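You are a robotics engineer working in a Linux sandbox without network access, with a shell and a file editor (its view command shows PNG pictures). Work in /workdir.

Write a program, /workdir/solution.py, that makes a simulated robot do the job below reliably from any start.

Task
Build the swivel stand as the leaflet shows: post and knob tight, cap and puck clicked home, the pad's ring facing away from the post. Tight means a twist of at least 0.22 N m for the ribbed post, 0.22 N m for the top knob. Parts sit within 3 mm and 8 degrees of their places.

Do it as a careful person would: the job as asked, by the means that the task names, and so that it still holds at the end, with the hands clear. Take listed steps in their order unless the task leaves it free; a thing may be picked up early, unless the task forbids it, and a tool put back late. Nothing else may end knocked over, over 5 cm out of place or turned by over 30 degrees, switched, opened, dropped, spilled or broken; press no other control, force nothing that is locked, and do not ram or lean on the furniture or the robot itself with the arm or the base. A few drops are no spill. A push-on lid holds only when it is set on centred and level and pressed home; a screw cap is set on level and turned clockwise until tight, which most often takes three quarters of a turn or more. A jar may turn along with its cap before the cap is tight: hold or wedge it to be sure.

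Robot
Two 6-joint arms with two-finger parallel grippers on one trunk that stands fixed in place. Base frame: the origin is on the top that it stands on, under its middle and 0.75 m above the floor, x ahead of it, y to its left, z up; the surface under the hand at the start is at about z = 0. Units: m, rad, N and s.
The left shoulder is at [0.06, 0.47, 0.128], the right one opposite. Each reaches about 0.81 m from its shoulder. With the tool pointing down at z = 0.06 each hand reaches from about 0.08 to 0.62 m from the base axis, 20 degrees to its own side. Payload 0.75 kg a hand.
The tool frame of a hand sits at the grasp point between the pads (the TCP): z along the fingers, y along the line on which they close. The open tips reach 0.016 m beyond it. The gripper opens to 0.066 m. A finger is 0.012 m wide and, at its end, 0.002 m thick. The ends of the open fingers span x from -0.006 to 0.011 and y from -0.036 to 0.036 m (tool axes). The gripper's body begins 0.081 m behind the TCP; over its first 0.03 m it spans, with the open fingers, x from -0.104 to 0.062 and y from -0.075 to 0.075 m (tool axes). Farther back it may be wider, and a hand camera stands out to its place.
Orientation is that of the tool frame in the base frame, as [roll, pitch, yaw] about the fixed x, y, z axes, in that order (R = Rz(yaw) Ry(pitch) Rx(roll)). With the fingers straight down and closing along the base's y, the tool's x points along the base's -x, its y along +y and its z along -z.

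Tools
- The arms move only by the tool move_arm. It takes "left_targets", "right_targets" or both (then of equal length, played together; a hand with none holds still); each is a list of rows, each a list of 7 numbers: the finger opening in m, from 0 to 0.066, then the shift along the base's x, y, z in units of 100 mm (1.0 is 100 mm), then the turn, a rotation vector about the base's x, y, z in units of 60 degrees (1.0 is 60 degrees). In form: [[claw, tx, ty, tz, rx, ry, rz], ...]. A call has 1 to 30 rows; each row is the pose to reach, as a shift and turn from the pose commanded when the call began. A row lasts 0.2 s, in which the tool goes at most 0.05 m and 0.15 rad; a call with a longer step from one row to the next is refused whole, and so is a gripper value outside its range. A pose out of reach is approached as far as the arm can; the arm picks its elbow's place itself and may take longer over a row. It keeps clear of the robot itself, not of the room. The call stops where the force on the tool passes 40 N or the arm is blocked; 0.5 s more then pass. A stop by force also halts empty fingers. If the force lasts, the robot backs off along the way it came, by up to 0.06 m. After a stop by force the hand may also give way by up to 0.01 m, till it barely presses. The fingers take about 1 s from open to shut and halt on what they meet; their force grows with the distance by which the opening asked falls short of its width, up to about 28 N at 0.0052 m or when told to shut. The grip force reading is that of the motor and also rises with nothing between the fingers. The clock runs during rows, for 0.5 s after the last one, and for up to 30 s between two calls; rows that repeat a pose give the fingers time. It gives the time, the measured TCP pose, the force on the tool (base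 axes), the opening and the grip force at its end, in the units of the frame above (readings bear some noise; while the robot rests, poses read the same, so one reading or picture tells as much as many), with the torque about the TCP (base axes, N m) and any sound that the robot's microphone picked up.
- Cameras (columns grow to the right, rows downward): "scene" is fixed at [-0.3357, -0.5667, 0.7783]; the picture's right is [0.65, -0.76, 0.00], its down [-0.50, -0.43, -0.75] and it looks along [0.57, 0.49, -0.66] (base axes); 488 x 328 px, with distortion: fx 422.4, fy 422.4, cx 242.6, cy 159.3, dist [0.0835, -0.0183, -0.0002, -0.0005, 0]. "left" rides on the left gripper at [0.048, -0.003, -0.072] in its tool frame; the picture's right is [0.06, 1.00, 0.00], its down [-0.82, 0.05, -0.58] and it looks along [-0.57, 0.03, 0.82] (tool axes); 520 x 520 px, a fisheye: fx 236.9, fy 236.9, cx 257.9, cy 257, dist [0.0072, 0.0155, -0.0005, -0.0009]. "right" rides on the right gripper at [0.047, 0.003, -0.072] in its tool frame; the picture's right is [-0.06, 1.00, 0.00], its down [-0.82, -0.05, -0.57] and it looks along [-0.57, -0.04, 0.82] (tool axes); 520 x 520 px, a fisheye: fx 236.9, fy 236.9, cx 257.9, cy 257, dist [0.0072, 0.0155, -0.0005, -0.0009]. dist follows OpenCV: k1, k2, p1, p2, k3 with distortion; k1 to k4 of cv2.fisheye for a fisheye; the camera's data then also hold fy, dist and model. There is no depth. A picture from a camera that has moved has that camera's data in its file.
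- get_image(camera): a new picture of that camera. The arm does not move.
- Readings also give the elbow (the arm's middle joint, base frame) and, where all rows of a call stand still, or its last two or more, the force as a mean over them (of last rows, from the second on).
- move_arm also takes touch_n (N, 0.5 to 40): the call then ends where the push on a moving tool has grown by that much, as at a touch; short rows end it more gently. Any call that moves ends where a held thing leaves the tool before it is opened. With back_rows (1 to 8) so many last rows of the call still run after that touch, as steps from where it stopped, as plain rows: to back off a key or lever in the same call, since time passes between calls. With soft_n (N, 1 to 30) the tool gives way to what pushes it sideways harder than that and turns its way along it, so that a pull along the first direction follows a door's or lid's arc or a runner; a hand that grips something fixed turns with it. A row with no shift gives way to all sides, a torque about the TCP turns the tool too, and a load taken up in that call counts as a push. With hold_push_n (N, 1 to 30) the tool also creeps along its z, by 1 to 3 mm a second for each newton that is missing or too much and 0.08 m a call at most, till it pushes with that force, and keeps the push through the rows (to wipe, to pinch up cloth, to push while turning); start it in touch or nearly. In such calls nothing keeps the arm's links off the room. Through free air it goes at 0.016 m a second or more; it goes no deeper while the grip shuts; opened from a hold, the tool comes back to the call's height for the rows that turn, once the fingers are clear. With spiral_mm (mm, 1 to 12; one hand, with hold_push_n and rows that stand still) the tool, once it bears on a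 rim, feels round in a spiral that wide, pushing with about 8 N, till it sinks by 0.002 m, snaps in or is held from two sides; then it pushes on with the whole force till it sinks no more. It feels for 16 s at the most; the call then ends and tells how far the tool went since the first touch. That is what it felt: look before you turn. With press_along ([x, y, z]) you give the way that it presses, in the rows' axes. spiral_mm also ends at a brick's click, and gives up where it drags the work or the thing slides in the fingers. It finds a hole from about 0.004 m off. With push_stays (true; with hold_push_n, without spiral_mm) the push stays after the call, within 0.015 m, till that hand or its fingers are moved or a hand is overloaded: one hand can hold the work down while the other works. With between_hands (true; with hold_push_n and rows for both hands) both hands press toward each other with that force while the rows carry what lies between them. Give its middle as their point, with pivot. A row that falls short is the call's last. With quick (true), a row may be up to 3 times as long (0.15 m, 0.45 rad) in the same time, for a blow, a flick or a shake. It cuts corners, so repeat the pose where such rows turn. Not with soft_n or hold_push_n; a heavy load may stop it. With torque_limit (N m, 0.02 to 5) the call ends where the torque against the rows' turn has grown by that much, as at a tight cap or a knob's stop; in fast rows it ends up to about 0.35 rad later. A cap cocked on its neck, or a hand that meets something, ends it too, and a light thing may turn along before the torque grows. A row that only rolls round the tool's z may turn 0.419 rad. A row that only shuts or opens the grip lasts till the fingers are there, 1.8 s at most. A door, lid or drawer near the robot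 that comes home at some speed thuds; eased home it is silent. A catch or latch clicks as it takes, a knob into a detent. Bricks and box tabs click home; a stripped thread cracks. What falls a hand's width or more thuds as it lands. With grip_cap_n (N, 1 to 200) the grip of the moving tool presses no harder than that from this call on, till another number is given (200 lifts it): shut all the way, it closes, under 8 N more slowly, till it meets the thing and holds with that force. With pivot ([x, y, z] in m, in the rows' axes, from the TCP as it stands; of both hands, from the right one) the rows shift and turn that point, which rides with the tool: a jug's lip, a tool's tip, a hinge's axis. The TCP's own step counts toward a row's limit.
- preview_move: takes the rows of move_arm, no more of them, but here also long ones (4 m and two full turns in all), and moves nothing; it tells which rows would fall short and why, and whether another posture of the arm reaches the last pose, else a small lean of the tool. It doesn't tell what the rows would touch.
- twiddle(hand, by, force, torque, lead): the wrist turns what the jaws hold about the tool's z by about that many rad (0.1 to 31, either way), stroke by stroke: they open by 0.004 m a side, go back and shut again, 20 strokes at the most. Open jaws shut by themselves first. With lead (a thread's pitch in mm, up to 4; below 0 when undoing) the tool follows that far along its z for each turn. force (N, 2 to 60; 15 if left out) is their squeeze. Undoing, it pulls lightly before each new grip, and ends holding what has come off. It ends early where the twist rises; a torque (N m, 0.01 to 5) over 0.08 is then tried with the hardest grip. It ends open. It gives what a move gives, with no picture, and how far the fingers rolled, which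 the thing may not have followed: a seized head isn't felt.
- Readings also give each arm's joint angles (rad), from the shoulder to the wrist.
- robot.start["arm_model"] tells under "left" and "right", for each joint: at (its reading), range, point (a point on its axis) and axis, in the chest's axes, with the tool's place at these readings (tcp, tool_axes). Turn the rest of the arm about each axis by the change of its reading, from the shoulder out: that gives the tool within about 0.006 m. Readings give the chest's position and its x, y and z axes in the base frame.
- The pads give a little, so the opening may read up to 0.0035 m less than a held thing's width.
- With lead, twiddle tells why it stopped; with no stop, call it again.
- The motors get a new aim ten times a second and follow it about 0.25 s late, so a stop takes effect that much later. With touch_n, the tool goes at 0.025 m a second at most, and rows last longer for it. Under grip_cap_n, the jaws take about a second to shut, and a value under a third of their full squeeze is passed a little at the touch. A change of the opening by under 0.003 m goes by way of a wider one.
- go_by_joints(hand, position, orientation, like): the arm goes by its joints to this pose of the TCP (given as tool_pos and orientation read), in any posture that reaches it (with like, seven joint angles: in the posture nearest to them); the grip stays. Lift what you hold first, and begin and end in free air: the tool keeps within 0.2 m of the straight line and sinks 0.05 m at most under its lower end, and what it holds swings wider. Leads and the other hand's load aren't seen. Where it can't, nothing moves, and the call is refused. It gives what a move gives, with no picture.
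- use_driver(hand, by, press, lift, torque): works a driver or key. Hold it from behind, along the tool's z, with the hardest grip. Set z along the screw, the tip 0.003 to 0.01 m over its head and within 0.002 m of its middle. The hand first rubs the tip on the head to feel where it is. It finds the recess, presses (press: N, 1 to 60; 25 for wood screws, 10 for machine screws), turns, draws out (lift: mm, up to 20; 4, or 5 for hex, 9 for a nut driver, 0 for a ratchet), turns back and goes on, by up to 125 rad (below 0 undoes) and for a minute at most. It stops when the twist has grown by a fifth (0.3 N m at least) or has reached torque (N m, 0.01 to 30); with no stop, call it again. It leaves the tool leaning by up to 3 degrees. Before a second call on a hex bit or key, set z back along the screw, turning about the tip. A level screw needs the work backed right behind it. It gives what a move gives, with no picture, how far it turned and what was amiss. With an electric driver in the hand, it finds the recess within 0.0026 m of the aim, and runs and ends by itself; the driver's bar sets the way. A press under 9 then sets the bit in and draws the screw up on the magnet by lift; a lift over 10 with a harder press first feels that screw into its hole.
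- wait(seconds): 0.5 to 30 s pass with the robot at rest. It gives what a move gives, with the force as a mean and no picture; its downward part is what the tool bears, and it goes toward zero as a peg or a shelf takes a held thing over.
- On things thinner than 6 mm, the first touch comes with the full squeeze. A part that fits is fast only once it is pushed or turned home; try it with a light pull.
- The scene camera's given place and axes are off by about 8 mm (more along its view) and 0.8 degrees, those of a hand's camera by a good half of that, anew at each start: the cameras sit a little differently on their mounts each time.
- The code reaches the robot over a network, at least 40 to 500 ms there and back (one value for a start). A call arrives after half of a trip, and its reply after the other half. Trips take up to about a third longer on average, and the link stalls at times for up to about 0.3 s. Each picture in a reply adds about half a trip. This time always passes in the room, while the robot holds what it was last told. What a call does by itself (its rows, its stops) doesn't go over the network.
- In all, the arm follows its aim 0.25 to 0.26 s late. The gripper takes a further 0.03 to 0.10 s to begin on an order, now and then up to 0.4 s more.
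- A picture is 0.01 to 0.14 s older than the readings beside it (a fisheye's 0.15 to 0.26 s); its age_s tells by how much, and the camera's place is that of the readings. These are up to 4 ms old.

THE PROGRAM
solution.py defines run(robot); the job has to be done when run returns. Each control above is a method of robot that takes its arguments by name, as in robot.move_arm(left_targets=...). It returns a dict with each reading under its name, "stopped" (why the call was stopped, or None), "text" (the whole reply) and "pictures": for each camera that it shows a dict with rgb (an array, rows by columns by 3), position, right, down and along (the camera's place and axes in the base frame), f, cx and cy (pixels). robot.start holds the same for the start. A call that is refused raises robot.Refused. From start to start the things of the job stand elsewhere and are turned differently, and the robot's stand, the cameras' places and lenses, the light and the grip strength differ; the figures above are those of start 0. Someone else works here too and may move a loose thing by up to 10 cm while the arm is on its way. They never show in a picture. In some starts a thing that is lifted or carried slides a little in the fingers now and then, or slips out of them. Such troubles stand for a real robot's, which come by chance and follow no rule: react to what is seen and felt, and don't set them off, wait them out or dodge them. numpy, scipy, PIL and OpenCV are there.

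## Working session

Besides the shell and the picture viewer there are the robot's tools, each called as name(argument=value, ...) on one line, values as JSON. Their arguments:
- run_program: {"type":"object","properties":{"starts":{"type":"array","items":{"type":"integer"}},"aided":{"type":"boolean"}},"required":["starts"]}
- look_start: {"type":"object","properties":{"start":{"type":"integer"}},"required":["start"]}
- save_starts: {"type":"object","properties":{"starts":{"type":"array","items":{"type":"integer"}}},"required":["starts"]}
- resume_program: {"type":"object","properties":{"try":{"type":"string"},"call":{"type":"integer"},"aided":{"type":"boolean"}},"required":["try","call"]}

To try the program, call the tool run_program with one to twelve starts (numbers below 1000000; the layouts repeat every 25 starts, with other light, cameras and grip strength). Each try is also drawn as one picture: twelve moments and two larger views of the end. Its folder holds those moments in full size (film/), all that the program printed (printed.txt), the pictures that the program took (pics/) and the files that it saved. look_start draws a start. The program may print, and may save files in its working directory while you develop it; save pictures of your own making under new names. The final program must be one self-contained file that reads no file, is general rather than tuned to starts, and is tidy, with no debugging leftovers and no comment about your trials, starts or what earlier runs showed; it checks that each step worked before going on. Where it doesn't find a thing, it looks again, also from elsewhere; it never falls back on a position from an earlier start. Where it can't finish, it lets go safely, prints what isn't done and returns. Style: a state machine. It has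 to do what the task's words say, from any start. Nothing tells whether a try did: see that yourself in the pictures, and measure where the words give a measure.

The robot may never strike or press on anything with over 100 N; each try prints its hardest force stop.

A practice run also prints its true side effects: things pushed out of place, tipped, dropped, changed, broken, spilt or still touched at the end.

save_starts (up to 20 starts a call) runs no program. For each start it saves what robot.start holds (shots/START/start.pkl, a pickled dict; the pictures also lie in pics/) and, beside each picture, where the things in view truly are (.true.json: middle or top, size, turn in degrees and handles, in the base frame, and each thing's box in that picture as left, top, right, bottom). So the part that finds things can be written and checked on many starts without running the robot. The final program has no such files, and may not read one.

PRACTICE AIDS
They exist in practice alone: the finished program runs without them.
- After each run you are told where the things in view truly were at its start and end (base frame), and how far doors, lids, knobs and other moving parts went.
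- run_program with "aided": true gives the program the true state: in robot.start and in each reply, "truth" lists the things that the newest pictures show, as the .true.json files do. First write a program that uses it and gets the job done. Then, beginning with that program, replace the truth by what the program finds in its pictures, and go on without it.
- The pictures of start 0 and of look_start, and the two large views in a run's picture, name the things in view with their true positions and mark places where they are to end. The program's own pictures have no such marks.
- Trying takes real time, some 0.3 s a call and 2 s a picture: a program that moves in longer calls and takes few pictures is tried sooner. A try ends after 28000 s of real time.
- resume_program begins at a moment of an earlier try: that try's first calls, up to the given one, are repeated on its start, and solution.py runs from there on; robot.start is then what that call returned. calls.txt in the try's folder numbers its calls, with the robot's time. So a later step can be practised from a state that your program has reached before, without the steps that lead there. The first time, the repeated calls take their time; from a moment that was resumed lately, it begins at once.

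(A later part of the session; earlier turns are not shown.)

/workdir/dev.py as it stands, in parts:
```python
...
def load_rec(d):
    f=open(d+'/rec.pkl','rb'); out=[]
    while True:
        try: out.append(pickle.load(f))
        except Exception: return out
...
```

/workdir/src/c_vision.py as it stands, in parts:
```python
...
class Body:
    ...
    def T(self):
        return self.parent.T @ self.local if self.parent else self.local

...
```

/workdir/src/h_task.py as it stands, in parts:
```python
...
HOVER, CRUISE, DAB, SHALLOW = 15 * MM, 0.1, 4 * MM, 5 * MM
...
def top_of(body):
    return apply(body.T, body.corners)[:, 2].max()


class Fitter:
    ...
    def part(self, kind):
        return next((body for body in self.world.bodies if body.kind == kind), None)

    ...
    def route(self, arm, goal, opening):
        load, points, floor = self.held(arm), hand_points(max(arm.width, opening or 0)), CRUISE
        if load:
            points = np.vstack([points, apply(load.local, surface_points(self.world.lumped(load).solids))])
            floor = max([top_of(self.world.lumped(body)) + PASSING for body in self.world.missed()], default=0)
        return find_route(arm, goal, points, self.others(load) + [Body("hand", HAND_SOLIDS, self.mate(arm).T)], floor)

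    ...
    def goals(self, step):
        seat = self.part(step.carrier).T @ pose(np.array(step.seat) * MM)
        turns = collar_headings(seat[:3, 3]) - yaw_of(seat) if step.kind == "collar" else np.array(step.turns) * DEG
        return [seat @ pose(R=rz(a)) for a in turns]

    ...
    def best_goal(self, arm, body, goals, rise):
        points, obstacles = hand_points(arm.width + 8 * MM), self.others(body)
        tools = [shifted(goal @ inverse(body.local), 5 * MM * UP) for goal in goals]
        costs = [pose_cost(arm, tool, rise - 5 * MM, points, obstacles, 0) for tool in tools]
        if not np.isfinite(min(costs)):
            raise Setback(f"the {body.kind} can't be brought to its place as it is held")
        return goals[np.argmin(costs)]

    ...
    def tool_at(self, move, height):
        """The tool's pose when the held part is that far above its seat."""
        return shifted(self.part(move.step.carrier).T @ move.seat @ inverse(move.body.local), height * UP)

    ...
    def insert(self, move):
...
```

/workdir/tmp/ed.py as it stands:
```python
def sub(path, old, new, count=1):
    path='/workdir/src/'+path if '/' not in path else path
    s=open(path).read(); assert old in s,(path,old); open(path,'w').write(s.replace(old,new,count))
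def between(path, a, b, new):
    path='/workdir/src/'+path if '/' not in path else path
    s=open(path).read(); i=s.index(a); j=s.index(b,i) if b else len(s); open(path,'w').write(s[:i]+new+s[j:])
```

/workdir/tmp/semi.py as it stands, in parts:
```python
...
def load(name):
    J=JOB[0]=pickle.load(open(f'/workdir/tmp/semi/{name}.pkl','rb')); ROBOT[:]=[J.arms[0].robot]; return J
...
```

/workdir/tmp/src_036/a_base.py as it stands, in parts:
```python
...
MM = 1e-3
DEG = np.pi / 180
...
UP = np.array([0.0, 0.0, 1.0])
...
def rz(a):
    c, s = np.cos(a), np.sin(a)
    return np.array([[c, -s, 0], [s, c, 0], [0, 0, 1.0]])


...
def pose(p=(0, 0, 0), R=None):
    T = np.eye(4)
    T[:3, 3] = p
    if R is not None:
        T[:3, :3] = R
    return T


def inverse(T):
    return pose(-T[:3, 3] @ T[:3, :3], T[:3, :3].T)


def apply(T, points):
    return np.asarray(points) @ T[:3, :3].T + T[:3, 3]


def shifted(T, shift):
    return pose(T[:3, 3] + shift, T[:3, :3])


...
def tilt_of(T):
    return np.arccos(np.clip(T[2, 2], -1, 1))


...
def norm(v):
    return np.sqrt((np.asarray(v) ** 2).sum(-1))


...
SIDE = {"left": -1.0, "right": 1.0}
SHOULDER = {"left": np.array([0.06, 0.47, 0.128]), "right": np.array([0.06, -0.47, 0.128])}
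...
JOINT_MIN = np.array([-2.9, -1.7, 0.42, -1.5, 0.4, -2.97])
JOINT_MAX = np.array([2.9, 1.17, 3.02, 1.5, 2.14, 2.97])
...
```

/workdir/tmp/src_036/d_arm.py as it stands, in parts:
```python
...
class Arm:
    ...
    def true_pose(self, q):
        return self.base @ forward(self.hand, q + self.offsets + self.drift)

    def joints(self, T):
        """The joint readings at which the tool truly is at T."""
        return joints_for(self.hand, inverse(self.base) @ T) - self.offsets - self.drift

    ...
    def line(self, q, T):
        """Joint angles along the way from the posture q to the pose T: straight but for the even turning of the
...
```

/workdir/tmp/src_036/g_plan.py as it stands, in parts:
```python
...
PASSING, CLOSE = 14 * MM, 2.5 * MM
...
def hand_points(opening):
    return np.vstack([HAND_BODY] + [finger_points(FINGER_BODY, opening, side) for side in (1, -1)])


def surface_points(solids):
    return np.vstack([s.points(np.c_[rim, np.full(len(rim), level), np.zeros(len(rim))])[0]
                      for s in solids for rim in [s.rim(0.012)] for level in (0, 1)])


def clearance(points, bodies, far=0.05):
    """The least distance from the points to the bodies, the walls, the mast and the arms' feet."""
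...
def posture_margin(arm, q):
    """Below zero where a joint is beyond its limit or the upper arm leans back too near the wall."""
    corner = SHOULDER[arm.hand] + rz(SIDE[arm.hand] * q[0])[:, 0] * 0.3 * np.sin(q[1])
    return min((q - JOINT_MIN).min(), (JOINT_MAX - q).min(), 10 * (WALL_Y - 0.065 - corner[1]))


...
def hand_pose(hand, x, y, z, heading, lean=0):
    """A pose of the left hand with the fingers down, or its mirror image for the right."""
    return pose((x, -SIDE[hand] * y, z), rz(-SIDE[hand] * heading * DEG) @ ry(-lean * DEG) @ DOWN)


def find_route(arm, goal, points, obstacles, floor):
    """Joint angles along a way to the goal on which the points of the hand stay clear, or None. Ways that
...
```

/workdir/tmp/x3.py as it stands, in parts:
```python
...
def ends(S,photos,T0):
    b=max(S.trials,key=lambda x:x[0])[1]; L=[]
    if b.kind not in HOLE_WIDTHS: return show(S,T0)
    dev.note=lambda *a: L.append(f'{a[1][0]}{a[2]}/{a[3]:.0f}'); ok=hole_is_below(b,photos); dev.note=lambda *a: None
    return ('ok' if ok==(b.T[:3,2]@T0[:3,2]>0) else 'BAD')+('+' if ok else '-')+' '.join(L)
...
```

```bash
cd /workdir && grep -n "pick\|SETBACK\|inspected\|matches\|perch\|set down\|TRUE\|TEXT" runs/041_start1018/notes.txt | cut -c1-230 | tail -n 70
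```

```text
7:[44] pick plate left lean 0.417 width 0.021 off [ 0.95  0.14 -0.21 -3.48  6.39 -2.4 ]
9:[53]    set down err [3.9 0.5 0. ] tilt 0.0/0
10:[53]    TRUE plate False [240.94  -9.53   0.  ] ([0.237, -0.01, 0.03], [0.0, 0.06], 164.0, 0) [0.237, -0.01, 0.03]
12:[61] pick slug left lean 1.041 width 0.027 off [ -2.01  -0.18  -2.     2.86 -17.94   2.48]
17:[67] SETBACK the slug has shifted in the fingers
19:[79]    set down err [ 2.9 -0.7  0. ] tilt 0.0/0
20:[79]    TRUE slug False [120.85 186.33   0.  ] ([0.118, 0.187, 0.007], [0.0, 0.014], 72.0, 0) [0.237, -0.01, 0.03]
22:[85] pick slug left lean 0.171 width 0.027 off [-0.48 -0.33 -0.26 -0.2  -2.98 -0.46]
34:[114] pick slug right lean 0.846 width 0.027 off [ 1.11 -0.27  1.34 14.53  2.69  3.64]
45:[144] pick slug left lean 0.17 width 0.027 off [ 0.97 -0.05  0.35  2.36  1.8   0.47]
56:[173] pick slug left lean 9.493 width 0.027 off [-0.81 -0.46  1.05  4.1  -8.91 -0.02]
68:[201] pick cover left lean 0.187 width 0.039 off [ 0.75  0.21 -0.25 -3.15  0.86 -2.22]
83:[245] pick trim left lean 0.22 width 0.04 off [ 0.21 -0.35  1.15 -2.55 -2.86 -2.1 ]
98:[275] SETBACK the post is not where it was
100:[279]    TRUE post True [267.95 167.2   -0.  ] ([0.269, 0.127, 0.02], [0.0, 0.039], -11.0, 90) [0.237, -0.01, 0.03]
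115:[312]    TRUE post False [276.91 122.82   0.  ] ([0.269, 0.127, 0.02], [0.0, 0.039], -11.0, 90) [0.237, -0.01, 0.03]
118:[315] SETBACK the post is not where it was
120:[319]    TRUE post True [276.9  122.82   0.  ] ([0.269, 0.127, 0.02], [0.0, 0.039], -11.0, 90) [0.237, -0.01, 0.03]
134:[347]    TRUE post False [276.3  123.29   0.  ] ([0.269, 0.127, 0.02], [0.0, 0.039], -11.0, 90) [0.237, -0.01, 0.03]
137:[349] SETBACK the post is not where it was
139:[354]    TRUE post True [276.3  123.29   0.  ] ([0.269, 0.127, 0.02], [0.0, 0.039], -11.0, 90) [0.237, -0.01, 0.03]
153:[382]    TRUE post False [276.09 127.6    0.  ] ([0.269, 0.127, 0.02], [0.0, 0.039], -11.0, 90) [0.237, -0.01, 0.03]
155:[384] SETBACK the post is not where it was
157:[388]    TRUE post True [275.85 128.27   0.  ] ([0.269, 0.127, 0.02], [0.0, 0.039], -11.0, 90) [0.237, -0.01, 0.03]
170:[414]    TRUE post False [268.5  128.48   0.  ] ([0.269, 0.127, 0.02], [0.0, 0.039], -11.0, 90) [0.237, -0.01, 0.03]
172:[416] SETBACK the post is not where it was
174:[420]    TRUE post True [268.5  128.48   0.  ] ([0.269, 0.127, 0.02], [0.0, 0.039], -11.0, 90) [0.237, -0.01, 0.03]
188:[449]    TRUE post False [277.01 123.86   0.  ] ([0.269, 0.127, 0.02], [0.0, 0.039], -11.0, 90) [0.237, -0.01, 0.03]
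190:[452] SETBACK the post is not where it was
192:[456]    TRUE post True [276.06 123.97   0.  ] ([0.269, 0.127, 0.02], [0.0, 0.039], -11.0, 90) [0.237, -0.01, 0.03]
205:[481]    TRUE post False [276.34 134.25   0.  ] ([0.269, 0.127, 0.02], [0.0, 0.039], -11.0, 90) [0.237, -0.01, 0.03]
207:[488] pick post left lean 0.738 width 0.033 off [ 2.34 -0.99  1.81  1.56 12.78 -4.11]
208:[488] SETBACK the fingers missed the post
209:[494]    TRUE post False [275.97 134.95   0.  ] ([0.275, 0.138, 0.02], [-0.007, 0.046], 17.0, 90) [0.237, -0.01, 0.03]
211:[496] SETBACK the post is not where it was
213:[500]    TRUE post True [276.02 134.58   0.  ] ([0.275, 0.138, 0.02], [-0.007, 0.046], 17.0, 90) [0.237, -0.01, 0.03]
227:[531]    TRUE post False [275.97 134.69   0.  ] ([0.275, 0.138, 0.02], [-0.007, 0.046], 17.0, 90) [0.237, -0.01, 0.03]
229:[534] SETBACK the post is not where it was
231:[538]    TRUE post True [276.47 133.91   0.  ] ([0.275, 0.138, 0.02], [-0.007, 0.046], 17.0, 90) [0.237, -0.01, 0.03]
245:[569]    TRUE post False [276.82 140.69   0.  ] ([0.275, 0.138, 0.02], [-0.007, 0.046], 17.0, 90) [0.237, -0.01, 0.03]
248:[572] SETBACK the post is not where it was
250:[576]    TRUE post True [276.82 140.69   0.  ] ([0.275, 0.138, 0.02], [-0.007, 0.046], 17.0, 90) [0.237, -0.01, 0.03]
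264:[607]    TRUE post False [276.24 137.05   0.  ] ([0.275, 0.138, 0.02], [-0.007, 0.046], 17.0, 90) [0.237, -0.01, 0.03]
266:[610] SETBACK the post is not where it was
268:[614]    TRUE post True [275.76 136.83   0.  ] ([0.275, 0.138, 0.02], [-0.007, 0.046], 17.0, 90) [0.237, -0.01, 0.03]
282:[645]    TRUE post False [277.24 143.41   0.  ] ([0.275, 0.138, 0.02], [-0.007, 0.046], 17.0, 90) [0.237, -0.01, 0.03]
284:[648] SETBACK the post is not where it was
286:[652]    TRUE post True [277.02 142.79   0.  ] ([0.275, 0.138, 0.02], [-0.007, 0.046], 17.0, 90) [0.237, -0.01, 0.03]
300:[683]    TRUE post False [273.84 130.95  -0.  ] ([0.275, 0.138, 0.02], [-0.007, 0.046], 17.0, 90) [0.237, -0.01, 0.03]
303:[686] SETBACK the post is not where it was
305:[690]    TRUE post True [273.84 130.95  -0.  ] ([0.275, 0.138, 0.02], [-0.007, 0.046], 17.0, 90) [0.237, -0.01, 0.03]
319:[719]    TRUE post False [274.71 135.8    0.  ] ([0.275, 0.138, 0.02], [-0.007, 0.046], 17.0, 90) [0.237, -0.01, 0.03]
321:[722] SETBACK the post is not where it was
323:[726]    TRUE post True [275.09 135.71   0.  ] ([0.275, 0.138, 0.02], [-0.007, 0.046], 17.0, 90) [0.237, -0.01, 0.03]
337:[757]    TRUE post False [277.06 142.91   0.  ] ([0.275, 0.138, 0.02], [-0.007, 0.046], 17.0, 90) [0.237, -0.01, 0.03]
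339:[760] SETBACK the post is not where it was
341:[764]    TRUE post True [277.03 142.85   0.  ] ([0.275, 0.138, 0.02], [-0.007, 0.046], 17.0, 90) [0.237, -0.01, 0.03]
356:[797]    TRUE post False [275.24 141.07   0.  ] ([0.275, 0.138, 0.02], [-0.007, 0.046], 17.0, 90) [0.237, -0.01, 0.03]
```

```bash
cd /workdir && sed -n 80,118p runs/041_start1018/notes.txt | cut -c1-220; sed -n 240,282p runs/041_start1018/calls.txt | cut -c1-200; cat tmp/pics.py; sed -n 80,140p dev.py
```

```text
[238]    seen 0.953 [ 0.11 -0.34 -0.77 -6.77  2.43 -0.13] ([0.237, -0.01, 0.022], [0.005, 0.039], -87.0, 0)
[238] CHECKPOINT plan
[241]    search [('post', 0.61)]
[245] pick trim left lean 0.22 width 0.04 off [ 0.21 -0.35  1.15 -2.55 -2.86 -2.1 ]
[247]    search [('post', 0.69)]
[247]    in hand 0.941 [ 0.02  0.02  1.03  0.38 -5.62 -0.06]
[247] CHECKPOINT fit
[249]    watch [ -98.47 -251.75  189.28] [ 1.16 -0.44  2.19 -0.01  0.99 -0.06]
[251]       look 0.88 0.931 [ 0.58  1.27 30.07] err [0.6 0.3 0.1] tilt 0.1/1
[254]       look 0.895 0.924 [ 1.   -1.18 25.8 ] err [-0.  -0.2 -0.2] tilt 1.0/0
[256]    peck [ 0.22 -0.74 21.78] [ 0.1   0.74 16.91] entry 21.0 F [-3.0, 6.2, 0.0]
[258]       look 0.882 0.922 [-0.09  0.78 16.6 ] err [-0.1 -0.2  0.6] tilt 0.0/1
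[261]       look 0.871 0.913 [ 0.6  -1.24 11.39] err [ 0.6  0.8 -0.6] tilt 0.6/0
[264]    peck [ 0.59 -0.79  8.2 ] [0.21 0.38 2.2 ] entry 6.5 F [-2.4, 5.8, 0.0]
[266]       look 0.811 0.852 [0.38 0.19 2.37] err [0.4 0.2 0.4] tilt 0.0/2
[267]    down [ 0.08 -0.76 -0.64] F [2.8, -5.0, 7.9]
[272]    seen 0.742 [ 0.07  0.05 -0.25 -3.78 -6.17  0.  ] ([0.237, -0.01, 0.043], [0.039, 0.047], -116.0, 0)
[272] CHECKPOINT plan
[275] SETBACK the post is not where it was
[279]    search [('post', 0.52)]
[279]    TRUE post True [267.95 167.2   -0.  ] ([0.269, 0.127, 0.02], [0.0, 0.039], -11.0, 90) [0.237, -0.01, 0.03]
[279] CHECKPOINT plan
[281]    search [('post', 0.51)]
[283]    search [('post', 0.59)]
[285]    search [('post', 0.58)]
[288]    search [('post', 0.6)]
[290]    search [('post', 0.56)]
[293]    search [('post', 0.56)]
[295]    search [('post', 0.52)]
[297]    search [('post', 0.6)]
[300]    search [('post', 0.61)]
[303]    search [('post', 0.56)]
[306]    search [('post', 0.0)]
[309]    search [('post', 0.0)]
[312]    search [('post', 0.77)]
[312]    TRUE post False [276.91 122.82   0.  ] ([0.269, 0.127, 0.02], [0.0, 0.039], -11.0, 90) [0.237, -0.01, 0.03]
[312] CHECKPOINT plan
[315]    search [('post', 0.54)]
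[315] SETBACK the post is not where it was
240 429.8 s move_arm
241 429.8 s get_image
242 432.3 s move_arm
243 433.7 s move_arm
244 435.9 s move_arm
245 437.2 s move_arm
246 439.2 s move_arm
247 439.3 s get_image
248 444.2 s move_arm
249 449.2 s move_arm
250 449.2 s get_image
251 449.4 s get_image
252 451.7 s move_arm
253 451.8 s get_image
254 451.9 s get_image
255 453.7 s move_arm
256 455.1 s move_arm
257 455.2 s get_image
258 455.3 s get_image
259 457.3 s move_arm
260 457.4 s get_image
261 457.5 s get_image
262 459.1 s move_arm
263 460.7 s move_arm
264 462.1 s move_arm
265 462.1 s get_image
266 462.3 s get_image
267 463.8 s move_arm
268 465.0 s move_arm
269 466.2 s move_arm
270 468.1 s move_arm
271 468.2 s get_image
272 468.3 s get_image
273 472.3 s move_arm
274 475.3 s move_arm
275 475.4 s get_image
276 476.6 s move_arm
277 477.3 s move_arm
278 477.4 s get_image
279 477.5 s get_image
280 480.3 s move_arm
281 480.4 s get_image
282 483.8 s move_arm
import sys,glob,cv2,numpy as np,os
d,a,b=sys.argv[1],int(sys.argv[2]),int(sys.argv[3]); k=int((sys.argv+[1])[4])
F=sorted((int(os.path.basename(f).split('_')[0]),f) for f in glob.glob(f'runs/{d}/pics/*.png')); F=[x for x in F if a<=x[0]<=b][::k]; ims=[]
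for n,f in F:
    im=cv2.resize((255*(cv2.imread(f)[440:40:-1,460:60:-1]/255.)**.7).astype(np.uint8),(240,240),interpolation=cv2.INTER_AREA); cv2.putText(im,os.path.basename(f)[:-7],(3,15),0,.5,(0,0,255)); ims.append(im)
while len(ims)%5: ims.append(0*im)
cv2.imwrite('tmp/a.png',np.vstack([np.hstack(ims[i:i+5]) for i in range(0,len(ims),5)]))
    global LOG
    if LOG is None: LOG=open('notes.txt','w') if '/runs/' in os.getcwd() else sys.stdout
    print(f'[{ROBOT[0].n if ROBOT else ""}]',*[round(float(x),3) if isinstance(x,float) else x for x in a],file=LOG,flush=True)
ROBOT=[]
def trace_photo(views,ag):
    if ROBOT and '/runs/' in os.getcwd():
        for i,(photo,edges) in enumerate(views.items()):
            with open('looks.pkl','ab') as f: pickle.dump((ROBOT[0].n-len(views)+1+i,photo.camera,[(b.kind,b.T,isinstance(b.parent,Arm),e.points.astype('f'),e.errors(photo.camera,b.T).astype('f'),ag.get(b)) for b,e in edges.items()]),f)
def true_of(kind,near):
    T=[t for t in (ROBOT[0].truth or []) if NAMES.get(t['name'])==kind]
    if T:
        t=min(T,key=lambda t:norm(np.array(t['centre'])-near)); return t['centre'],t['foot_top_z'],t['yaw'],t['tilt']
    return (None,)*4
def checkpoint(obj,tag):
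    if obj.overview: return
    pickle.dump(obj,open(f'ck_{ROBOT[0].n}.pkl','wb')); note('CHECKPOINT',tag)
def upgrade(J,d):
    if not hasattr(J,'sounds'): J.sounds=['snap']*sum(s.done and s.fixing=='clicks' for s in J.steps); J.overview=[]
    for a in J.arms:
        a.sounds=J.sounds
        if not hasattr(a,'lens'):
            a.lens=Lens(pickle.load(open(f'/workdir/runs/{d}/rec.pkl','rb'))[3]['pictures'][a.hand]); a.view=free_view(a.lens,a.mount,OPEN,(520,520))
def restore(robot,d,n):
    obj=pickle.load(open(f'/workdir/runs/{d}/ck_{n}.pkl','rb')); robot=Rec(robot,n); ROBOT[:]=[robot]
    for a in obj.arms: a.robot=robot
    upgrade(obj,d)
    return obj
def show_looks(d,ns,cols=3,n=520,crop=None,dots=True):
    R={k:r for k,name,kw,r in load_rec(d) if name=='get_image'}; L={}; f=open(d+'/looks.pkl','rb')
    while True:
        try: x=pickle.load(f); L[x[0]]=x
        except Exception: break
    ims=[]
    for k in ns:
        k=max(j for j in R if j<=k); p=list(decoded(R[k])['pictures'].values())[0]; lens=Lens(p); cx,cy,h=crop or (260,260,260); s=n/2/h; M=np.array([[-s,0,n/2+s*cx],[0,-s,n/2+s*cy]])
        im=cv2.warpAffine((255*(p['rgb'][...,::-1]/255.)**.65).astype(np.uint8),M,(n,n),flags=cv2.INTER_CUBIC)
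        if k in L and dots:
            for kind,T,held,pts,err,ag in L[k][2]:
                for (x,y),v in zip(lens.project(apply(inverse(L[k][1])@T,pts))*-s+M[:,2],err): cv2.circle(im,(int(x*16),int(y*16)),13,(0,255,0) if abs(v)<.6 else (0,255,255) if abs(v)<1.2 else (0,0,255),-1,cv2.LINE_AA,4)
        cv2.putText(im,str(k),(3,18),0,.6,(0,255,255),1); ims.append(im)
    sheet(ims,cols)

def truth_offset(body,other=None):
    def err(body):
        B=[b for b in truth_bodies(ROBOT[0].truth or []) if b.kind==body.kind]
        return (body.T-min(B,key=lambda b:norm(b.T[:3,3]-body.T[:3,3])).T)[:3,3] if B else np.nan*UP
    return 'err '+str(((err(body)-(err(other) if other else 0))*1e3).round(1))+f' tilt {tilt_of(body.T)/DEG:.1f}/{true_of(body.kind,body.T[:3,3])[3]}'
def resumed(robot,d,n):
    J=restore(robot,d,n)
    for old,new in zip(J.steps,leaflet_steps()):
        for k in ('seat','entries','turns','fixing','carrier','frail','sag'): setattr(old,k,getattr(new,k))
    for b in J.world.bodies: b.solids=SHAPES[b.kind]
    return J
def joint_margin(hand,T):
    q=joints_for(hand,T); return min((q-JOINT_MIN).min(),(JOINT_MAX-q).min())
def standing(T): return pose(T[:3,3]*[1,1,0],rz(yaw_of(T)))
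```

```bash
cd /workdir && grep -v TEXT runs/041_start1009/notes.txt | cut -c1-220 | head -n 42
```

```text
[37]    search [('plate', 0.89), ('cover', 0.81), ('slug', 0.95), ('slug', 0.89), ('slug', 0.94), ('slug', 0.87), ('trim', 0.92), ('glide', 0.87), ('glide', 0.81), ('puck', 0.81), ('cap', 0.88), ('knob', 0.8)]
[37]    search [('leaflet', 0.83), ('holder', 0.69)]
[37]    search [('plate', 0.89), ('cover', 0.91), ('collar', 0.93), ('link', 0.85)]
[37]    search [('slug', 0.93), ('slug', 0.94), ('slug', 0.92), ('slug', 0.9), ('trim', 0.91), ('glide', 0.87), ('glide', 0.84), ('puck', 0.82), ('cap', 0.87), ('knob', 0.93), ('post', 0.9), ('cradle', 0.94), ('socket', 
[38]    watch [ 62.54 105.76  86.04] [ 0.96  0.25  2.04  1.02  0.8  -1.76]
[41]    whiteness [('slug', 0.51), ('slug', 0.48), ('slug', 0.52), ('slug', 0.53), ('puck', 0.96)]
[41] CHECKPOINT plan
[46] pick slug left lean 0.149 width 0.027 off [-0.24  0.49  0.89  1.88  1.8  -0.13]
[48]    in hand 0.941 [-0.05  0.09  0.74  0.61 -7.49 -0.05]
[55]    set down err [1.7 2.5 0. ] tilt 0.0/0
[55]    TRUE slug False [259.73 184.47   0.  ] ([0.258, 0.182, 0.007], [0.0, 0.014], 1.0, 0) [0.299, 0.051, 0.03]
[55] CHECKPOINT plan
[63] pick glide right lean 0.559 width 0.037 off [-1.73 -0.05 -0.43  4.45 -8.68 -2.79]
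[65]    in hand 0.83 [ -1.61  -0.14  -0.54  10.6  -20.66   0.52]
[72]    set down err [3.7 3.1 0. ] tilt 0.0/0
[72]    TRUE glide False [ 257.71 -296.87    0.  ] ([0.254, -0.3, 0.004], [0.0, 0.008], 87.0, 0) [0.299, 0.051, 0.03]
[72] CHECKPOINT plan
[80] pick plate left lean 0.381 width 0.021 off [-0.23 -0.41  0.69  2.69 -6.08  0.61]
[82]    in hand 0.868 [ -0.22  -0.02   0.49   4.76 -10.34  -6.35]
[89]    set down err [2.5 2.5 0. ] tilt 0.0/0
[89]    TRUE plate False [208.53  -6.52   0.  ] ([0.206, -0.009, 0.03], [0.0, 0.06], -106.0, 0) [0.206, -0.009, 0.03]
[89] CHECKPOINT plan
[95] pick slug left lean 0.782 width 0.027 off [ -1.26  -0.28   0.19   0.98 -13.62  -3.94]
[97]    in hand 0.797 [-0.96  0.21  0.24  6.54  9.98 -0.39]
[97] CHECKPOINT fit
[99]    watch [ -68.22 -261.57  189.28] [ 1.49 -0.43  2.32 -0.09  0.83 -0.77]
[101]       look 0.573 0.88 [-0.15 -0.84 66.91] err [0.  0.4 0.9] tilt 1.0/1
[106]       look 0.807 0.805 [ 0.53 -2.09  9.3 ] err [-0.3 -0.8  1.3] tilt 1.9/2
[111]    peck [-0.   -0.86  6.32] [-0.15  0.11  0.78] entry 4.5 F [-1.9, 3.5, 0.7]
[113]       look 0.776 0.816 [-0.27  0.05  0.5 ] err [0.1 0.4 0.5] tilt 1.6/2
[113]    down [-0.27  0.05  0.5 ] F [-1.9, 3.5, 0.7]
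[118]    seen 0.734 [ 0.07 -0.06  0.23 -5.23  3.16 -0.02] ([0.188, 0.024, 0.015], [0.008, 0.022], 15.0, 0)
[118] CHECKPOINT plan
[121] SETBACK the slug is not where it was
[125]    search [('slug', 0.98)]
[125]    TRUE slug False [-14.32 130.6   -0.  ] ([-0.016, 0.127, 0.007], [0.0, 0.014], 128.0, 0) [0.206, -0.009, 0.03]
[125] CHECKPOINT plan
[125] SETBACK the left arm finds no free way
[129]    TRUE slug False [-14.33 130.69  -0.  ] ([-0.016, 0.127, 0.007], [0.0, 0.014], 128.0, 0) [0.206, -0.009, 0.03]
[129] CHECKPOINT plan
[129] SETBACK the left arm finds no free way
[133]    TRUE slug False [-14.34 130.71  -0.  ] ([-0.016, 0.127, 0.007], [0.0, 0.014], 128.0, 0) [0.206, -0.009, 0.03]
```

```bash
cd /workdir && export OPENBLAS_NUM_THREADS=1 && python - <<'E'
from dev import *
L=load_rec('runs/041_start1018'); last=None
for n,name,kw,r in L[:330]:
    for t in r.get('truth') or []:
        if t['name']=='ribbed post':
            s=(t['centre'],t['tilt'])
            if s!=last: print(n,name,s,r.get('clock')); last=s
            seen=n
    if name!='get_image' and 190<n<242: print('  ',n,r['clock'],np.round(r['left_tool_pos'],3),np.round(r['right_tool_pos'],3),[k for k in kw],'seen',seen,[l for l in r['text'].split('\n') if 'sound' in l or 'thud' in l])
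E
sed -n 56,82p runs/041_start1018/notes.txt | cut -c1-200
```

```text
0 start ([0.283, 0.204, 0.043], 0) 0.0
   191 353.3 [ 0.26 -0.04  0.04] [ 0.13 -0.14  0.11] ['left_targets'] seen 191 []
   192 355.3 [ 0.26 -0.04  0.06] [ 0.13 -0.14  0.11] ['left_targets'] seen 192 []
   195 361.3 [ 0.26 -0.04  0.06] [ 0.32 -0.47  0.24] ['right_targets'] seen 195 []
   196 366.0 [0.22 0.39 0.07] [ 0.32 -0.47  0.24] ['left_targets'] seen 196 []
   198 368.1 [0.23 0.4  0.05] [ 0.32 -0.47  0.24] ['left_targets'] seen 198 []
   199 369.5 [0.23 0.39 0.05] [ 0.32 -0.47  0.24] ['left_targets'] seen 199 []
   200 371.9 [0.22 0.39 0.04] [ 0.32 -0.47  0.24] ['left_targets'] seen 200 []
   201 373.2 [0.22 0.39 0.04] [ 0.32 -0.47  0.24] ['left_targets'] seen 201 []
   202 375.2 [0.22 0.4  0.07] [ 0.32 -0.47  0.24] ['left_targets'] seen 202 []
204 move_arm ([0.269, 0.127, 0.02], 90) 381.4
   204 381.4 [ 0.24 -0.01  0.11] [ 0.32 -0.47  0.24] ['left_targets'] seen 204 []
   205 387.0 [ 0.24 -0.01  0.11] [ 0.16 -0.19  0.18] ['right_targets'] seen 205 []
   208 389.9 [ 0.24 -0.01  0.11] [ 0.16 -0.19  0.18] ['left_targets'] seen 208 []
   209 391.5 [ 0.24 -0.01  0.11] [ 0.16 -0.19  0.18] ['left_targets'] seen 209 []
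   212 393.7 [ 0.24 -0.01  0.11] [ 0.16 -0.19  0.18] ['left_targets'] seen 212 []
   213 395.1 [ 0.24 -0.01  0.11] [ 0.16 -0.19  0.18] ['left_targets'] seen 213 []
   214 396.5 [ 0.24 -0.01  0.11] [ 0.16 -0.19  0.18] ['left_targets'] seen 214 []
   215 398.0 [ 0.24 -0.01  0.11] [ 0.16 -0.19  0.18] ['left_targets'] seen 215 []
   216 399.6 [ 0.24 -0.01  0.1 ] [ 0.16 -0.19  0.18] ['left_targets'] seen 216 []
   219 402.2 [ 0.24 -0.01  0.08] [ 0.16 -0.19  0.18] ['left_targets'] seen 219 []
   220 403.6 [ 0.24 -0.01  0.08] [ 0.16 -0.19  0.18] ['left_targets'] seen 220 []
   223 405.4 [ 0.24 -0.01  0.08] [ 0.16 -0.19  0.18] ['left_targets'] seen 223 []
   224 406.7 [ 0.24 -0.01  0.08] [ 0.16 -0.19  0.18] ['left_targets'] seen 224 []
   225 408.1 [ 0.24 -0.01  0.08] [ 0.16 -0.19  0.18] ['left_targets'] seen 225 []
   226 409.5 [ 0.24 -0.01  0.09] [ 0.16 -0.19  0.18] ['left_targets'] seen 226 []
   227 410.9 [ 0.24 -0.01  0.09] [ 0.16 -0.19  0.18] ['left_targets'] seen 227 []
   228 412.2 [ 0.24 -0.01  0.09] [ 0.16 -0.19  0.18] ['left_targets'] seen 228 []
   229 414.0 [ 0.24 -0.01  0.07] [ 0.16 -0.19  0.18] ['left_targets'] seen 229 []
   230 415.4 [ 0.24 -0.01  0.07] [ 0.16 -0.19  0.18] ['left_targets'] seen 230 []
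   233 417.7 [ 0.24 -0.01  0.05] [ 0.16 -0.19  0.18] ['left_targets'] seen 233 []
   234 418.9 [ 0.24 -0.01  0.05] [ 0.16 -0.19  0.18] ['left_targets'] seen 234 []
   235 420.1 [ 0.24 -0.01  0.05] [ 0.16 -0.19  0.18] ['left_targets'] seen 235 []
   236 422.0 [ 0.24 -0.01  0.07] [ 0.16 -0.19  0.18] ['left_targets'] seen 236 []
   239 426.2 [ 0.24 -0.01  0.07] [ 0.32 -0.47  0.24] ['right_targets'] seen 239 []
   240 429.8 [0.22 0.25 0.04] [ 0.32 -0.47  0.24] ['left_targets'] seen 240 []
[173] pick slug left lean 9.493 width 0.027 off [-0.81 -0.46  1.05  4.1  -8.91 -0.02]
[175]    in hand 0.907 [ -0.     0.04   0.93  -2.84 -17.95   0.82]
[175] CHECKPOINT fit
[177]    watch [-142.28 -169.33  154.87] [ 1.54 -0.17  2.24 -0.4   0.81 -0.17]
[179]       refit slug 0.775 0.83 [ -0.07  -0.13  -0.34   7.09 -23.22  -1.25]
[179]       look 0.84 0.852 [ 0.93  0.16 67.17] err [0.1 0.1 1.2] tilt 0.9/1
[182]       look 0.952 0.862 [ 0.53 -0.59 10.31] err [-0.2  0.4  0.3] tilt 0.2/1
[187]    peck [ 1.02 -2.97  9.79] [-0.15  0.55  0.56] entry 4.5 F [-2.3, 6.5, 3.7]
[189]       look 0.757 0.861 [-0.43  0.29  0.21] err [-0.1  0.3  0.2] tilt 0.4/0
[189]    down [-0.43  0.29  0.21] F [-2.3, 6.5, 3.7]
[194]    seen 0.936 [ -0.01  -0.32   0.06  -0.38 -10.19  -0.12] ([0.256, -0.043, 0.015], [0.008, 0.022], -39.0, 0)
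[194] CHECKPOINT plan
[201] pick cover left lean 0.187 width 0.039 off [ 0.75  0.21 -0.25 -3.15  0.86 -2.22]
[203]    in hand 0.45 [ -0.45   0.16  -0.27  -5.16 -28.69  -0.09]
[203] CHECKPOINT fit
[205]    watch [-160.45 -217.55  189.28] [ 1.49 -0.54  2.37 -0.53  0.8   1.32]
[207]       look 0.933 0.844 [ 0.84  0.48 60.5 ] err [ 0.8 -0.5  3.5] tilt 3.1/3
[211]       look 0.905 0.836 [ 0.55  0.24 56.92] err [ 0.6 -0.8 -0.1] tilt 0.1/0
[216]    peck [ 0.78 -1.27 57.91] [-0.65  1.8  49.13] entry 55.0 F [-3.8, 8.3, -2.5]
[218]       look 0.93 0.847 [-0.64  2.46 48.64] err [0.4 0.5 0.6] tilt 1.1/1
[222]       look 0.908 0.805 [-0.29 -1.66 32.41] err [ 0.7 -0.7  0.4] tilt 1.1/1
[230]    peck [-0.28  0.32 23.66] [-0.29  0.17 21.36] entry 24.0 F [-0.6, 0.3, 0.7]
[232]       look 0.906 0.85 [-0.36  0.11 21.3 ] err [0.6 0.1 0.3] tilt 0.6/1
[233]    down [ 0.08 -0.86 -1.13] F [2.2, -3.7, 8.9]
[238]    seen 0.953 [ 0.11 -0.34 -0.77 -6.77  2.43 -0.13] ([0.237, -0.01, 0.022], [0.005, 0.039], -87.0, 0)
[238] CHECKPOINT plan
[241]    search [('post', 0.61)]
```

```bash
cd /workdir && export OPENBLAS_NUM_THREADS=1 && cat src/d_arm.py | sed -n 1,150p; python - <<'E'
from dev import *
import dev
class Perch(Job): pass
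dev.Perch=Perch
J=pickle.load(open('runs/041_start1018/ck_203.pkl','rb')); m=J.move; a=m.arm
print(J.part('post').T[:3,3], J.part('post').missed)
rise=J.rise(m.step); goal=J.best_goal(a,m.body,J.goals(m.step),rise); m.seat=inverse(J.part('plate').T)@goal
path=J.route(a,J.tool_at(m,rise),None); pts=apply(m.body.local,surface_points(m.body.solids))
for q in [a.q]+path: print(a.true_pose(q)[:3,3]*1e3, clearance(apply(a.true_pose(q),pts),[J.part('post')])*1e3)
E
```

```text
# ---------------------------------------------------------------- arms

SLACK = np.array([4.0, 12.5, 6, 3, 3.5, 6]) * 1e-3
STIFFNESS = np.array([120.0, 210, 190, 25, 50, 20])
SHOULDER_ONLY = np.eye(6)[1]
TOUCH = 8.5
ROW_SHIFT, ROW_TURN, ROW_ROLL, MAX_ROWS = 0.046, 0.138, 0.38, 30


class Setback(Exception):
    """A step did not go as planned; the state machine looks again and tries anew."""


def camera_pose(picture):
    u, _, v = np.linalg.svd(np.stack([picture["right"], picture["down"], picture["along"]], 1))
    return pose(picture["position"], u @ v)


class Arm:
    """One arm: its readings, the errors between them and the truth, and the play that friction causes."""
    kind, parent, anchored, hover, load_width = "arm", None, False, 0.0, 0.0

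    def __init__(self, robot, hand, sounds):
        self.robot, self.hand, self.sounds, self.slot = robot, hand, sounds, None
        self.offsets, self.drift, self.base = np.zeros(6), np.zeros(6), np.eye(4)
        self.read(robot.start)
        picture = robot.start["pictures"][hand]
        self.mount = find_mount(picture, inverse(forward(hand, self.q)) @ camera_pose(picture), self.width)
        self.lens = Lens(picture)
        self.view = free_view(self.lens, self.mount, OPEN, picture["rgb"].shape[:2])
        self.aim, self.opening = self.q.copy(), OPEN
        self.bias, self.slack = np.zeros(6), SLACK.copy()

    # ---- from readings to the truth

    def true_pose(self, q):
        return self.base @ forward(self.hand, q + self.offsets + self.drift)

    def joints(self, T):
        """The joint readings at which the tool truly is at T."""
        return joints_for(self.hand, inverse(self.base) @ T) - self.offsets - self.drift

    def margin(self, T):
        """How far (rad) the tightest joint is from its limit; below zero T is out of reach."""
        q = self.joints(T)
        return min((q - JOINT_MIN).min(), (JOINT_MAX - q).min())

    def effect(self, q=None):
        _, axes, points = joint_axes(self.hand, (self.q if q is None else q) + self.offsets + self.drift)
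        joints = adjoint(self.base) @ np.vstack([cross(points, axes).T, axes.T])
        return np.hstack([joints, joints, adjoint(self.base @ pose(SHOULDER[self.hand]))])

    def correct(self, step):
        shoulder = SHOULDER[self.hand]
        self.offsets, self.drift = self.offsets + step[:6], self.drift + step[6:12]
        self.base = self.base @ pose(shoulder + step[12:15], turn(step[15:])) @ pose(-shoulder)
        self.T = self.true_pose(self.q)

    def listen(self, reply):
        self.sounds.extend(re.findall("snap|pop", str(reply.get("heard"))))

    def read(self, reply):
        R = Rotation.from_euler("xyz", reply[f"{self.hand}_orientation"]).as_matrix()
        self.reply, self.width = reply, reply[f"{self.hand}_grip_width"]
        self.listen(reply)
        self.q = joints_for(self.hand, pose(reply[f"{self.hand}_tool_pos"], R))
        self.T = self.true_pose(self.q)

    def photograph(self):
        reply = self.robot.get_image(camera=self.hand)
        self.listen(reply)
        return Photo(reply["pictures"][self.hand]["rgb"], self)

    # ---- moving

    def timed(self, aims, pace):
        """Rows of joint angles along a polyline of aims, eased at both ends."""
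        aims = np.vstack([self.aim, aims])
        poses = [forward(self.hand, aim) for aim in aims]
        steps = np.array([twist_between(a, b) for a, b in zip(poses, poses[1:])])
        times = np.r_[0, np.cumsum(np.maximum(norm(steps[:, :3]) / ROW_SHIFT, norm(steps[:, 3:]) / ROW_TURN) + 1e-9)]
        speeds = np.ones(1)
        while speeds.sum() * 0.2 * pace < times[-1]:
            ramp = np.arange(len(speeds) + 1)
            speeds = np.minimum(1 + 2 * np.minimum(ramp, ramp[::-1]), 5)
        marks = np.cumsum(speeds) / speeds.sum() * times[-1]
        return list(np.stack([np.interp(marks, times, column) for column in aims.T], 1))

    def play(self, rows):
        for first in range(0, len(rows), MAX_ROWS):
            start, part = forward(self.hand, self.aim), rows[first:first + MAX_ROWS]
            twists = np.array([twist_between(start, forward(self.hand, aim)) for aim in part])
            targets = np.c_[np.full(len(part), self.opening), twists[:, :3] * 10, twists[:, 3:] / (60 * DEG)]
            self.read(self.robot.move_arm(**{f"{self.hand}_targets": targets.tolist()}))
            self.aim = part[-1].copy()
            if self.reply["stopped"] or f"{self.hand} hand out of reach" in self.reply["text"]:
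                self.aim, self.anchored = self.q + self.bias, False
                raise Setback(f"the {self.hand} arm {self.reply['stopped'] or 'fell short'}")

    def follow(self, path, pace=1.0, free=True):
        """Take the joints through the path, each led by its friction. In free air that lead is then learnt
        from where they got to, and taken off again so that they don't creep."""
        start, place, aim, aims = self.q, self.q, self.aim, []
        heading = np.zeros(6)
        for q in path:
            moves = abs(q - place) > (1e-6 if q is path[-1] else 0.003)
            heading = np.where(moves, np.sign(q - place), heading)
            lead = self.bias + heading * self.slack
            if not aims:
                aims.append(np.where(moves, place + lead, aim))
            place, aim = np.where(moves, q, place), np.where(moves, q + lead, aim)
            aims.append(aim)
        self.play(self.timed(aims, pace) + ([aim, aim, aim - heading * self.slack] if free else [aim]))
        if free and self.reply[f"{self.hand}_force"][2] > TOUCH:
            raise Setback(f"the {self.hand} hand rests on something")
        if free:
            surprise, long_way = (place - self.q) * abs(heading), min(1.0, abs(self.q - start).max() / 0.3)
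            self.bias += surprise * (0.4 + 0.6 * long_way)
            self.slack = np.clip(self.slack + heading * surprise * 0.4 * (1 - long_way), 0.3 * SLACK, 2.2 * SLACK)

    def line(self, q, T):
        """Joint angles along the way from the posture q to the pose T: straight but for the even turning of the
        waist and the wrist."""
        goal, even = self.joints(T), np.array([1, 0, 0, 0, 0, 1])
        ends = [self.true_pose(end * (1 - even)) for end in (q, goal)]
        twist, way = twist_between(*ends), goal - q
        count = int(max(norm(twist[:3]) / 0.02, norm(twist[3:]) / 0.1, abs(way[0]) / 0.05, abs(way[5]) / 0.15)) + 1
        return [self.joints(nudged(ends[0], share * twist)) + even * (q + share * way)
                for share in np.arange(1, count + 1) / count]

    def go(self, *poses, pace=1.0, free=True):
        path = [self.q]
        for T in poses:
            path += self.line(path[-1], T)
        self.follow(path[1:], pace, free)

    def trim(self, q, T, point, level, exact=()):
        """The joint steps from q that bring a point of the tool to its place at T. Each joint that moves
        lands a little off, so as few as will do are moved."""
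        now = self.true_pose(q)
        here = pose(apply(now, point), now[:3, :3])
        weights = 1 / np.array([0.2 * MM, 0.2 * MM, level, 0.008, 0.008, 0.008])
        J = weights[:, None] * (adjoint(pose(-here[:3, 3])) @ self.effect(q)[:, :6])
        error = weights * twist_between(here, pose(apply(T, point), T[:3, :3]))
        loaded = np.clip((self.aim - self.q - self.bias) / self.slack, -1, 1)
        rough, choices = np.isin(range(6), exact, invert=True), []
        for used in itertools.product((0, 1), repeat=6):
            if any(used * rough):
[ 0.29  0.21 -0.  ] False
[228.1 397.4  65.3] 5.821340821308174
[228.1 397.4  85.3] 21.10506638802021
[228.1 397.4 105.3] 40.70576699215156
[228.1 397.4 125.3] 42.845484373827155
[242.12 381.09 125.34] 50.0
[254.92 363.3  125.38] 50.0
[266.41 344.1  125.41] 50.0
[276.47 323.59 125.44] 48.461586140579506
[285.   301.85 125.46] 27.58044758196634
[291.93 278.99 125.47] 7.621418772551726
[297.15 255.12 125.48] 9.407473460425457
[300.59 230.34 125.48] 22.717599102655374
[302.18 204.77 125.48] 21.326473437756153
[301.84 178.54 125.48] 21.60163215538555
[299.53 151.78 125.46] 10.090665615169566
[295.18 124.6  125.45] 9.973747970057904
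[288.77  97.15 125.43] 33.277016154425496
[280.25  69.57 125.4 ] 50.0
[269.6   41.99 125.37] 50.0
[256.8   14.56 125.34] 50.0
[241.84 -12.59 125.3 ] 50.0
[241.84 -12.59 117.64] 50.0
```

```bash
cd /workdir && export OPENBLAS_NUM_THREADS=1 && cat > tmp/r9.py <<'E'
import sys; sys.path.insert(0,'/workdir')
from dev import *
import dev
class Perch(Job): pass
dev.Perch=Perch
J=pickle.load(open('runs/041_start1009/ck_129.pkl','rb')); m=J.move; a=m.arm; body=m.body
rise = top_of(body) - apply(body.T, np.array(m.grip.tips) * MM)[2] + HOVER
G=shifted(body.T@m.tool,rise*UP); print(a.hand,a.q,a.joints(G),JOINT_MIN,JOINT_MAX,posture_margin(a,a.joints(G)),posture_margin(a,a.q),a.T[:3,3],G[:3,3],180-tilt_of(G)/DEG,a.width,m.grip.opening)
pts=hand_points(max(a.width,m.grip.opening)); obs=J.world.bodies
print([clearance(apply(T,pts),obs)*1e3 for T in (a.T,G)])
for z in (0.05,0.1,0.15,0.2):
    path=[a.q]
    for T in [shifted(a.T,max(0,z-a.T[2,3])*UP),shifted(G,max(0,z-G[2,3])*UP),G]: path+=a.line(path[-1],T)
    print(z,np.array([clearance(apply(a.true_pose(q),pts),obs)*1e3 for q in path]).round(),min(posture_margin(a,q) for q in path))
t=time.time(); r=J.route(a,G,m.grip.opening); print(r and len(r),time.time()-t)
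E
python tmp/r9.py
```

```text
left [1.48 0.13 2.04 0.2  0.84 2.46] [ 1.76  0.14  2.04  0.06  0.98 -1.03] [-2.9  -1.7   0.42 -1.5   0.4  -2.97] [2.9  1.17 3.02 1.5  2.14 2.97] 0.5758024458848974 0.43741312525856835 [0.06 0.09 0.05] [-0.02  0.13  0.04] 0.0 0.0467 0.047
[np.float64(20.102515296567127), np.float64(17.625748569254583)]
0.05 [ 20.  20.  17.  14.   8.  -7. -14.  -3.   4.   7.   6.   1.  -6.   1.   2. -18. -23. -25. -25. -21. -15.   6.   8.   4.  10.  18.  18.] 0.43741312525856835
0.1 [ 20.  20.  20.  20.  17.  14.   8.  -8. -14.  -3.   4.   7.   6.   1.  -6.   1.   2. -18. -23. -25. -25. -21. -15.   6.   8.   4.  10.  18.  18.  18.  18.] 0.43741312525856835
0.15 [ 20.  20.  20.  20.  20.  20.  20.  17.  14.   8.  -8. -14.  -2.   4.   7.   6.   1.  -6.   1.   2. -18. -23. -25. -25. -21. -15.   6.   8.   4.  10.  18.  18.  18.  18.  18.  18.  18.] 0.43741312525856835
0.2 [ 20.  20.  20.  20.  20.  20.  20.  20.  20.  17.  14.   8.  -8. -14.  -2.   4.   7.   6.   1.  -6.   1.   2. -18. -23. -25. -25. -21. -15.   6.   8.   4.  10.  18.  18.  18.  18.  18.  18.  18.
  18.  18.] 0.43741312525856835
None 2.7530407905578613
```

```bash
cd /workdir && export OPENBLAS_NUM_THREADS=1 && python - <<'E'
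import sys; sys.path.insert(0,'tmp')
from ed import *
between('g_plan.py','def find_route(',None,'''def find_route(arm, goal, points, obstacles, floor):
    """Joint angles along a way to the goal on which the points of the hand stay clear, or None. Ways are preferred
    that cross the table above the height floor, and that are tight nowhere but at their ends."""
    start, dice, tight = arm.T, np.random.default_rng(0), None
    wanted = min([PASSING] + [clearance(apply(T, points), obstacles) - MM for T in (start, goal)])
    least_margin = min(0, posture_margin(arm, arm.q) - 0.002)

    def raised(T, height):
        return shifted(T, max(0, height - T[2, 3]) * UP)

    def detour():
        shares, bearing = np.sort(dice.uniform(-0.5, 1.5, 2)), dice.uniform(0, 1.5)
        x, y, _ = SHOULDER["left"] + dice.uniform(0.28, 0.48) * rz(-bearing)[:, 0]
        via = hand_pose(arm.hand, x, y, dice.uniform(0.08, 0.3), -bearing / DEG)
        rolls = SIDE[arm.hand] * np.interp(shares, (0, 1), (arm.q[5], arm.joints(goal)[5]))
        first, last = (shifted(T, dice.choice([0, 0.04, 0.1]) * UP) for T in (start, goal))
        return [first] + [via @ pose(R=rz(roll)) for roll in rolls] + [last, goal]

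    def length(way):
        places = np.array([T[:3, 3] for T in [start] + way])
        legs, too_low = np.diff(places, axis=0), np.minimum(places[1:, 2], places[:-1, 2]) < floor + hang
        return norm(legs).sum() + 0.05 * len(way) + (too_low & (norm(legs[:, :2]) > 0.03)).any()

    def is_clear(poses, room):
        swept = np.vstack([apply(T, points) for T in poses])
        return swept[:, 2].min() > min(0.008, lowest - MM) and clearance(swept, obstacles, PASSING) >= room

    lowest = apply(start, points)[:, 2].min()
    hang = start[2, 3] - lowest
    ways = [[raised(start, z), raised(goal, z), goal] for z in np.arange(min(start[2, 3], goal[2, 3]), 0.32, 0.02)]
    for way in sorted(ways + [detour() for _ in range(250)], key=length):
        path = [arm.q]
        for T in way:
            path += arm.line(path[-1], T)
        if min(posture_margin(arm, q) for q in path) >= least_margin:
            poses = [arm.true_pose(q) for a, b in zip(path, path[1:]) for q in ((a + b) / 2, b)]
            if is_clear(poses, wanted):
                between = [T for T in poses if min(norm((T - end)[:2, 3]) for end in (start, goal)) > 0.04]
                if not between or is_clear(between, PASSING):
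                    return path[1:]
                tight = tight or path[1:]
    return tight
''')
E
python tmp/r9.py | tail -n 1; python - <<'E'
from dev import *
import dev
class Perch(Job): pass
dev.Perch=Perch
J=pickle.load(open('runs/041_start1018/ck_203.pkl','rb')); m=J.move; a=m.arm
rise=J.rise(m.step); goal=J.best_goal(a,m.body,J.goals(m.step),rise); m.seat=inverse(J.part('plate').T)@goal
path=J.route(a,J.tool_at(m,rise),None); pts=apply(m.body.local,surface_points(m.body.solids))
for q in [a.q]+path: print(a.true_pose(q)[:3,3]*1e3, round(clearance(apply(a.true_pose(q),pts),[J.part('post')])*1e3))
E
cat tmp/mock2.py
```

```text
None 5.34824275970459
[228.1 397.4  65.3] 6
[228.1 397.4  85.3] 21
[228.1 397.4 105.3] 41
[228.1 397.4 125.3] 43
[228.1 397.4 145.3] 43
[242.12 381.09 145.34] 50
[254.92 363.3  145.38] 50
[266.41 344.11 145.41] 50
[276.47 323.59 145.44] 50
[285.01 301.86 145.46] 35
[291.93 279.   145.47] 20
[297.16 255.13 145.48] 20
[300.6  230.35 145.48] 37
[302.18 204.78 145.48] 41
[301.85 178.55 145.48] 38
[299.54 151.78 145.46] 19
[295.19 124.61 145.45] 20
[288.78  97.16 145.43] 41
[280.26  69.57 145.4 ] 50
[269.6   41.99 145.37] 50
[256.8   14.56 145.34] 50
[241.84 -12.59 145.3 ] 50
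[241.84 -12.59 131.47] 50
[241.84 -12.59 117.64] 50
import sys; sys.path.insert(0,'/workdir/tmp')
from mock import *
def from_ck(path,chaos=0,state='plan'):
    J=pickle.load(open(path,'rb')); upgrade(J,path.split('/')[-2]); J.__class__=MJ; st=int(path.split('start')[1].split('/')[0]); R=Mock(st%25,chaos); ROBOT[:]=[R]; R.job=J; J.log=[]; J.clues=[]
    for old,new in zip(J.steps,leaflet_steps()):
        for k in ('seat','entries','turns','fixing','carrier','frail','sag'): setattr(old,k,getattr(new,k))
    for b in J.world.bodies: b.solids=SHAPES[b.kind]
    for a in J.arms: a.robot=R; R.T[a.hand]=forward(a.hand,a.q); R.q[a.hand]=a.q; a.aim=a.q.copy(); a.bias[:]=0; a.slack=SLACK.copy(); R.w[a.hand]=a.width
    for k in os.environ.get('TIP','').split():
        b=J.part(k); t,sp=TOPPLED[k][R.rng.integers(len(TOPPLED[k]))]; b.local=shifted(on_table(b.solids,rz(R.rng.uniform(0,7))@ry(t*DEG)@rz(sp*DEG)),b.T[:3,3]); J.log.append(f'{k}={t}')
    def note(*a):
        if a[0]=='SETBACK' and J.log[-1:]!=['!'+str(a[1])[:45]]: J.log.append('!'+str(a[1])[:45])
        assert len(J.log)<120,J.log
    dev.note=note; dev.print=lambda *a: J.log.append(' '.join(map(str,a)))
    t=time.time(); J.work(getattr(J,state)); J.log.append("UNDONE "+J.step.name if J.step else "ok")
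    print(st,f'cpu {time.time()-t:.0f} sim {R.clock:.0f}',J.site[:2],' '.join(J.log),flush=True); return J
def first_ck(d): return min(glob.glob(d+'/ck_*.pkl'),key=lambda f:int(f.split('ck_')[1][:-4]))
if __name__=='__main__':
    for p in sys.argv[1:]: from_ck(p if p.endswith('.pkl') else first_ck(p),int(os.environ.get('CHAOS',0)))
```

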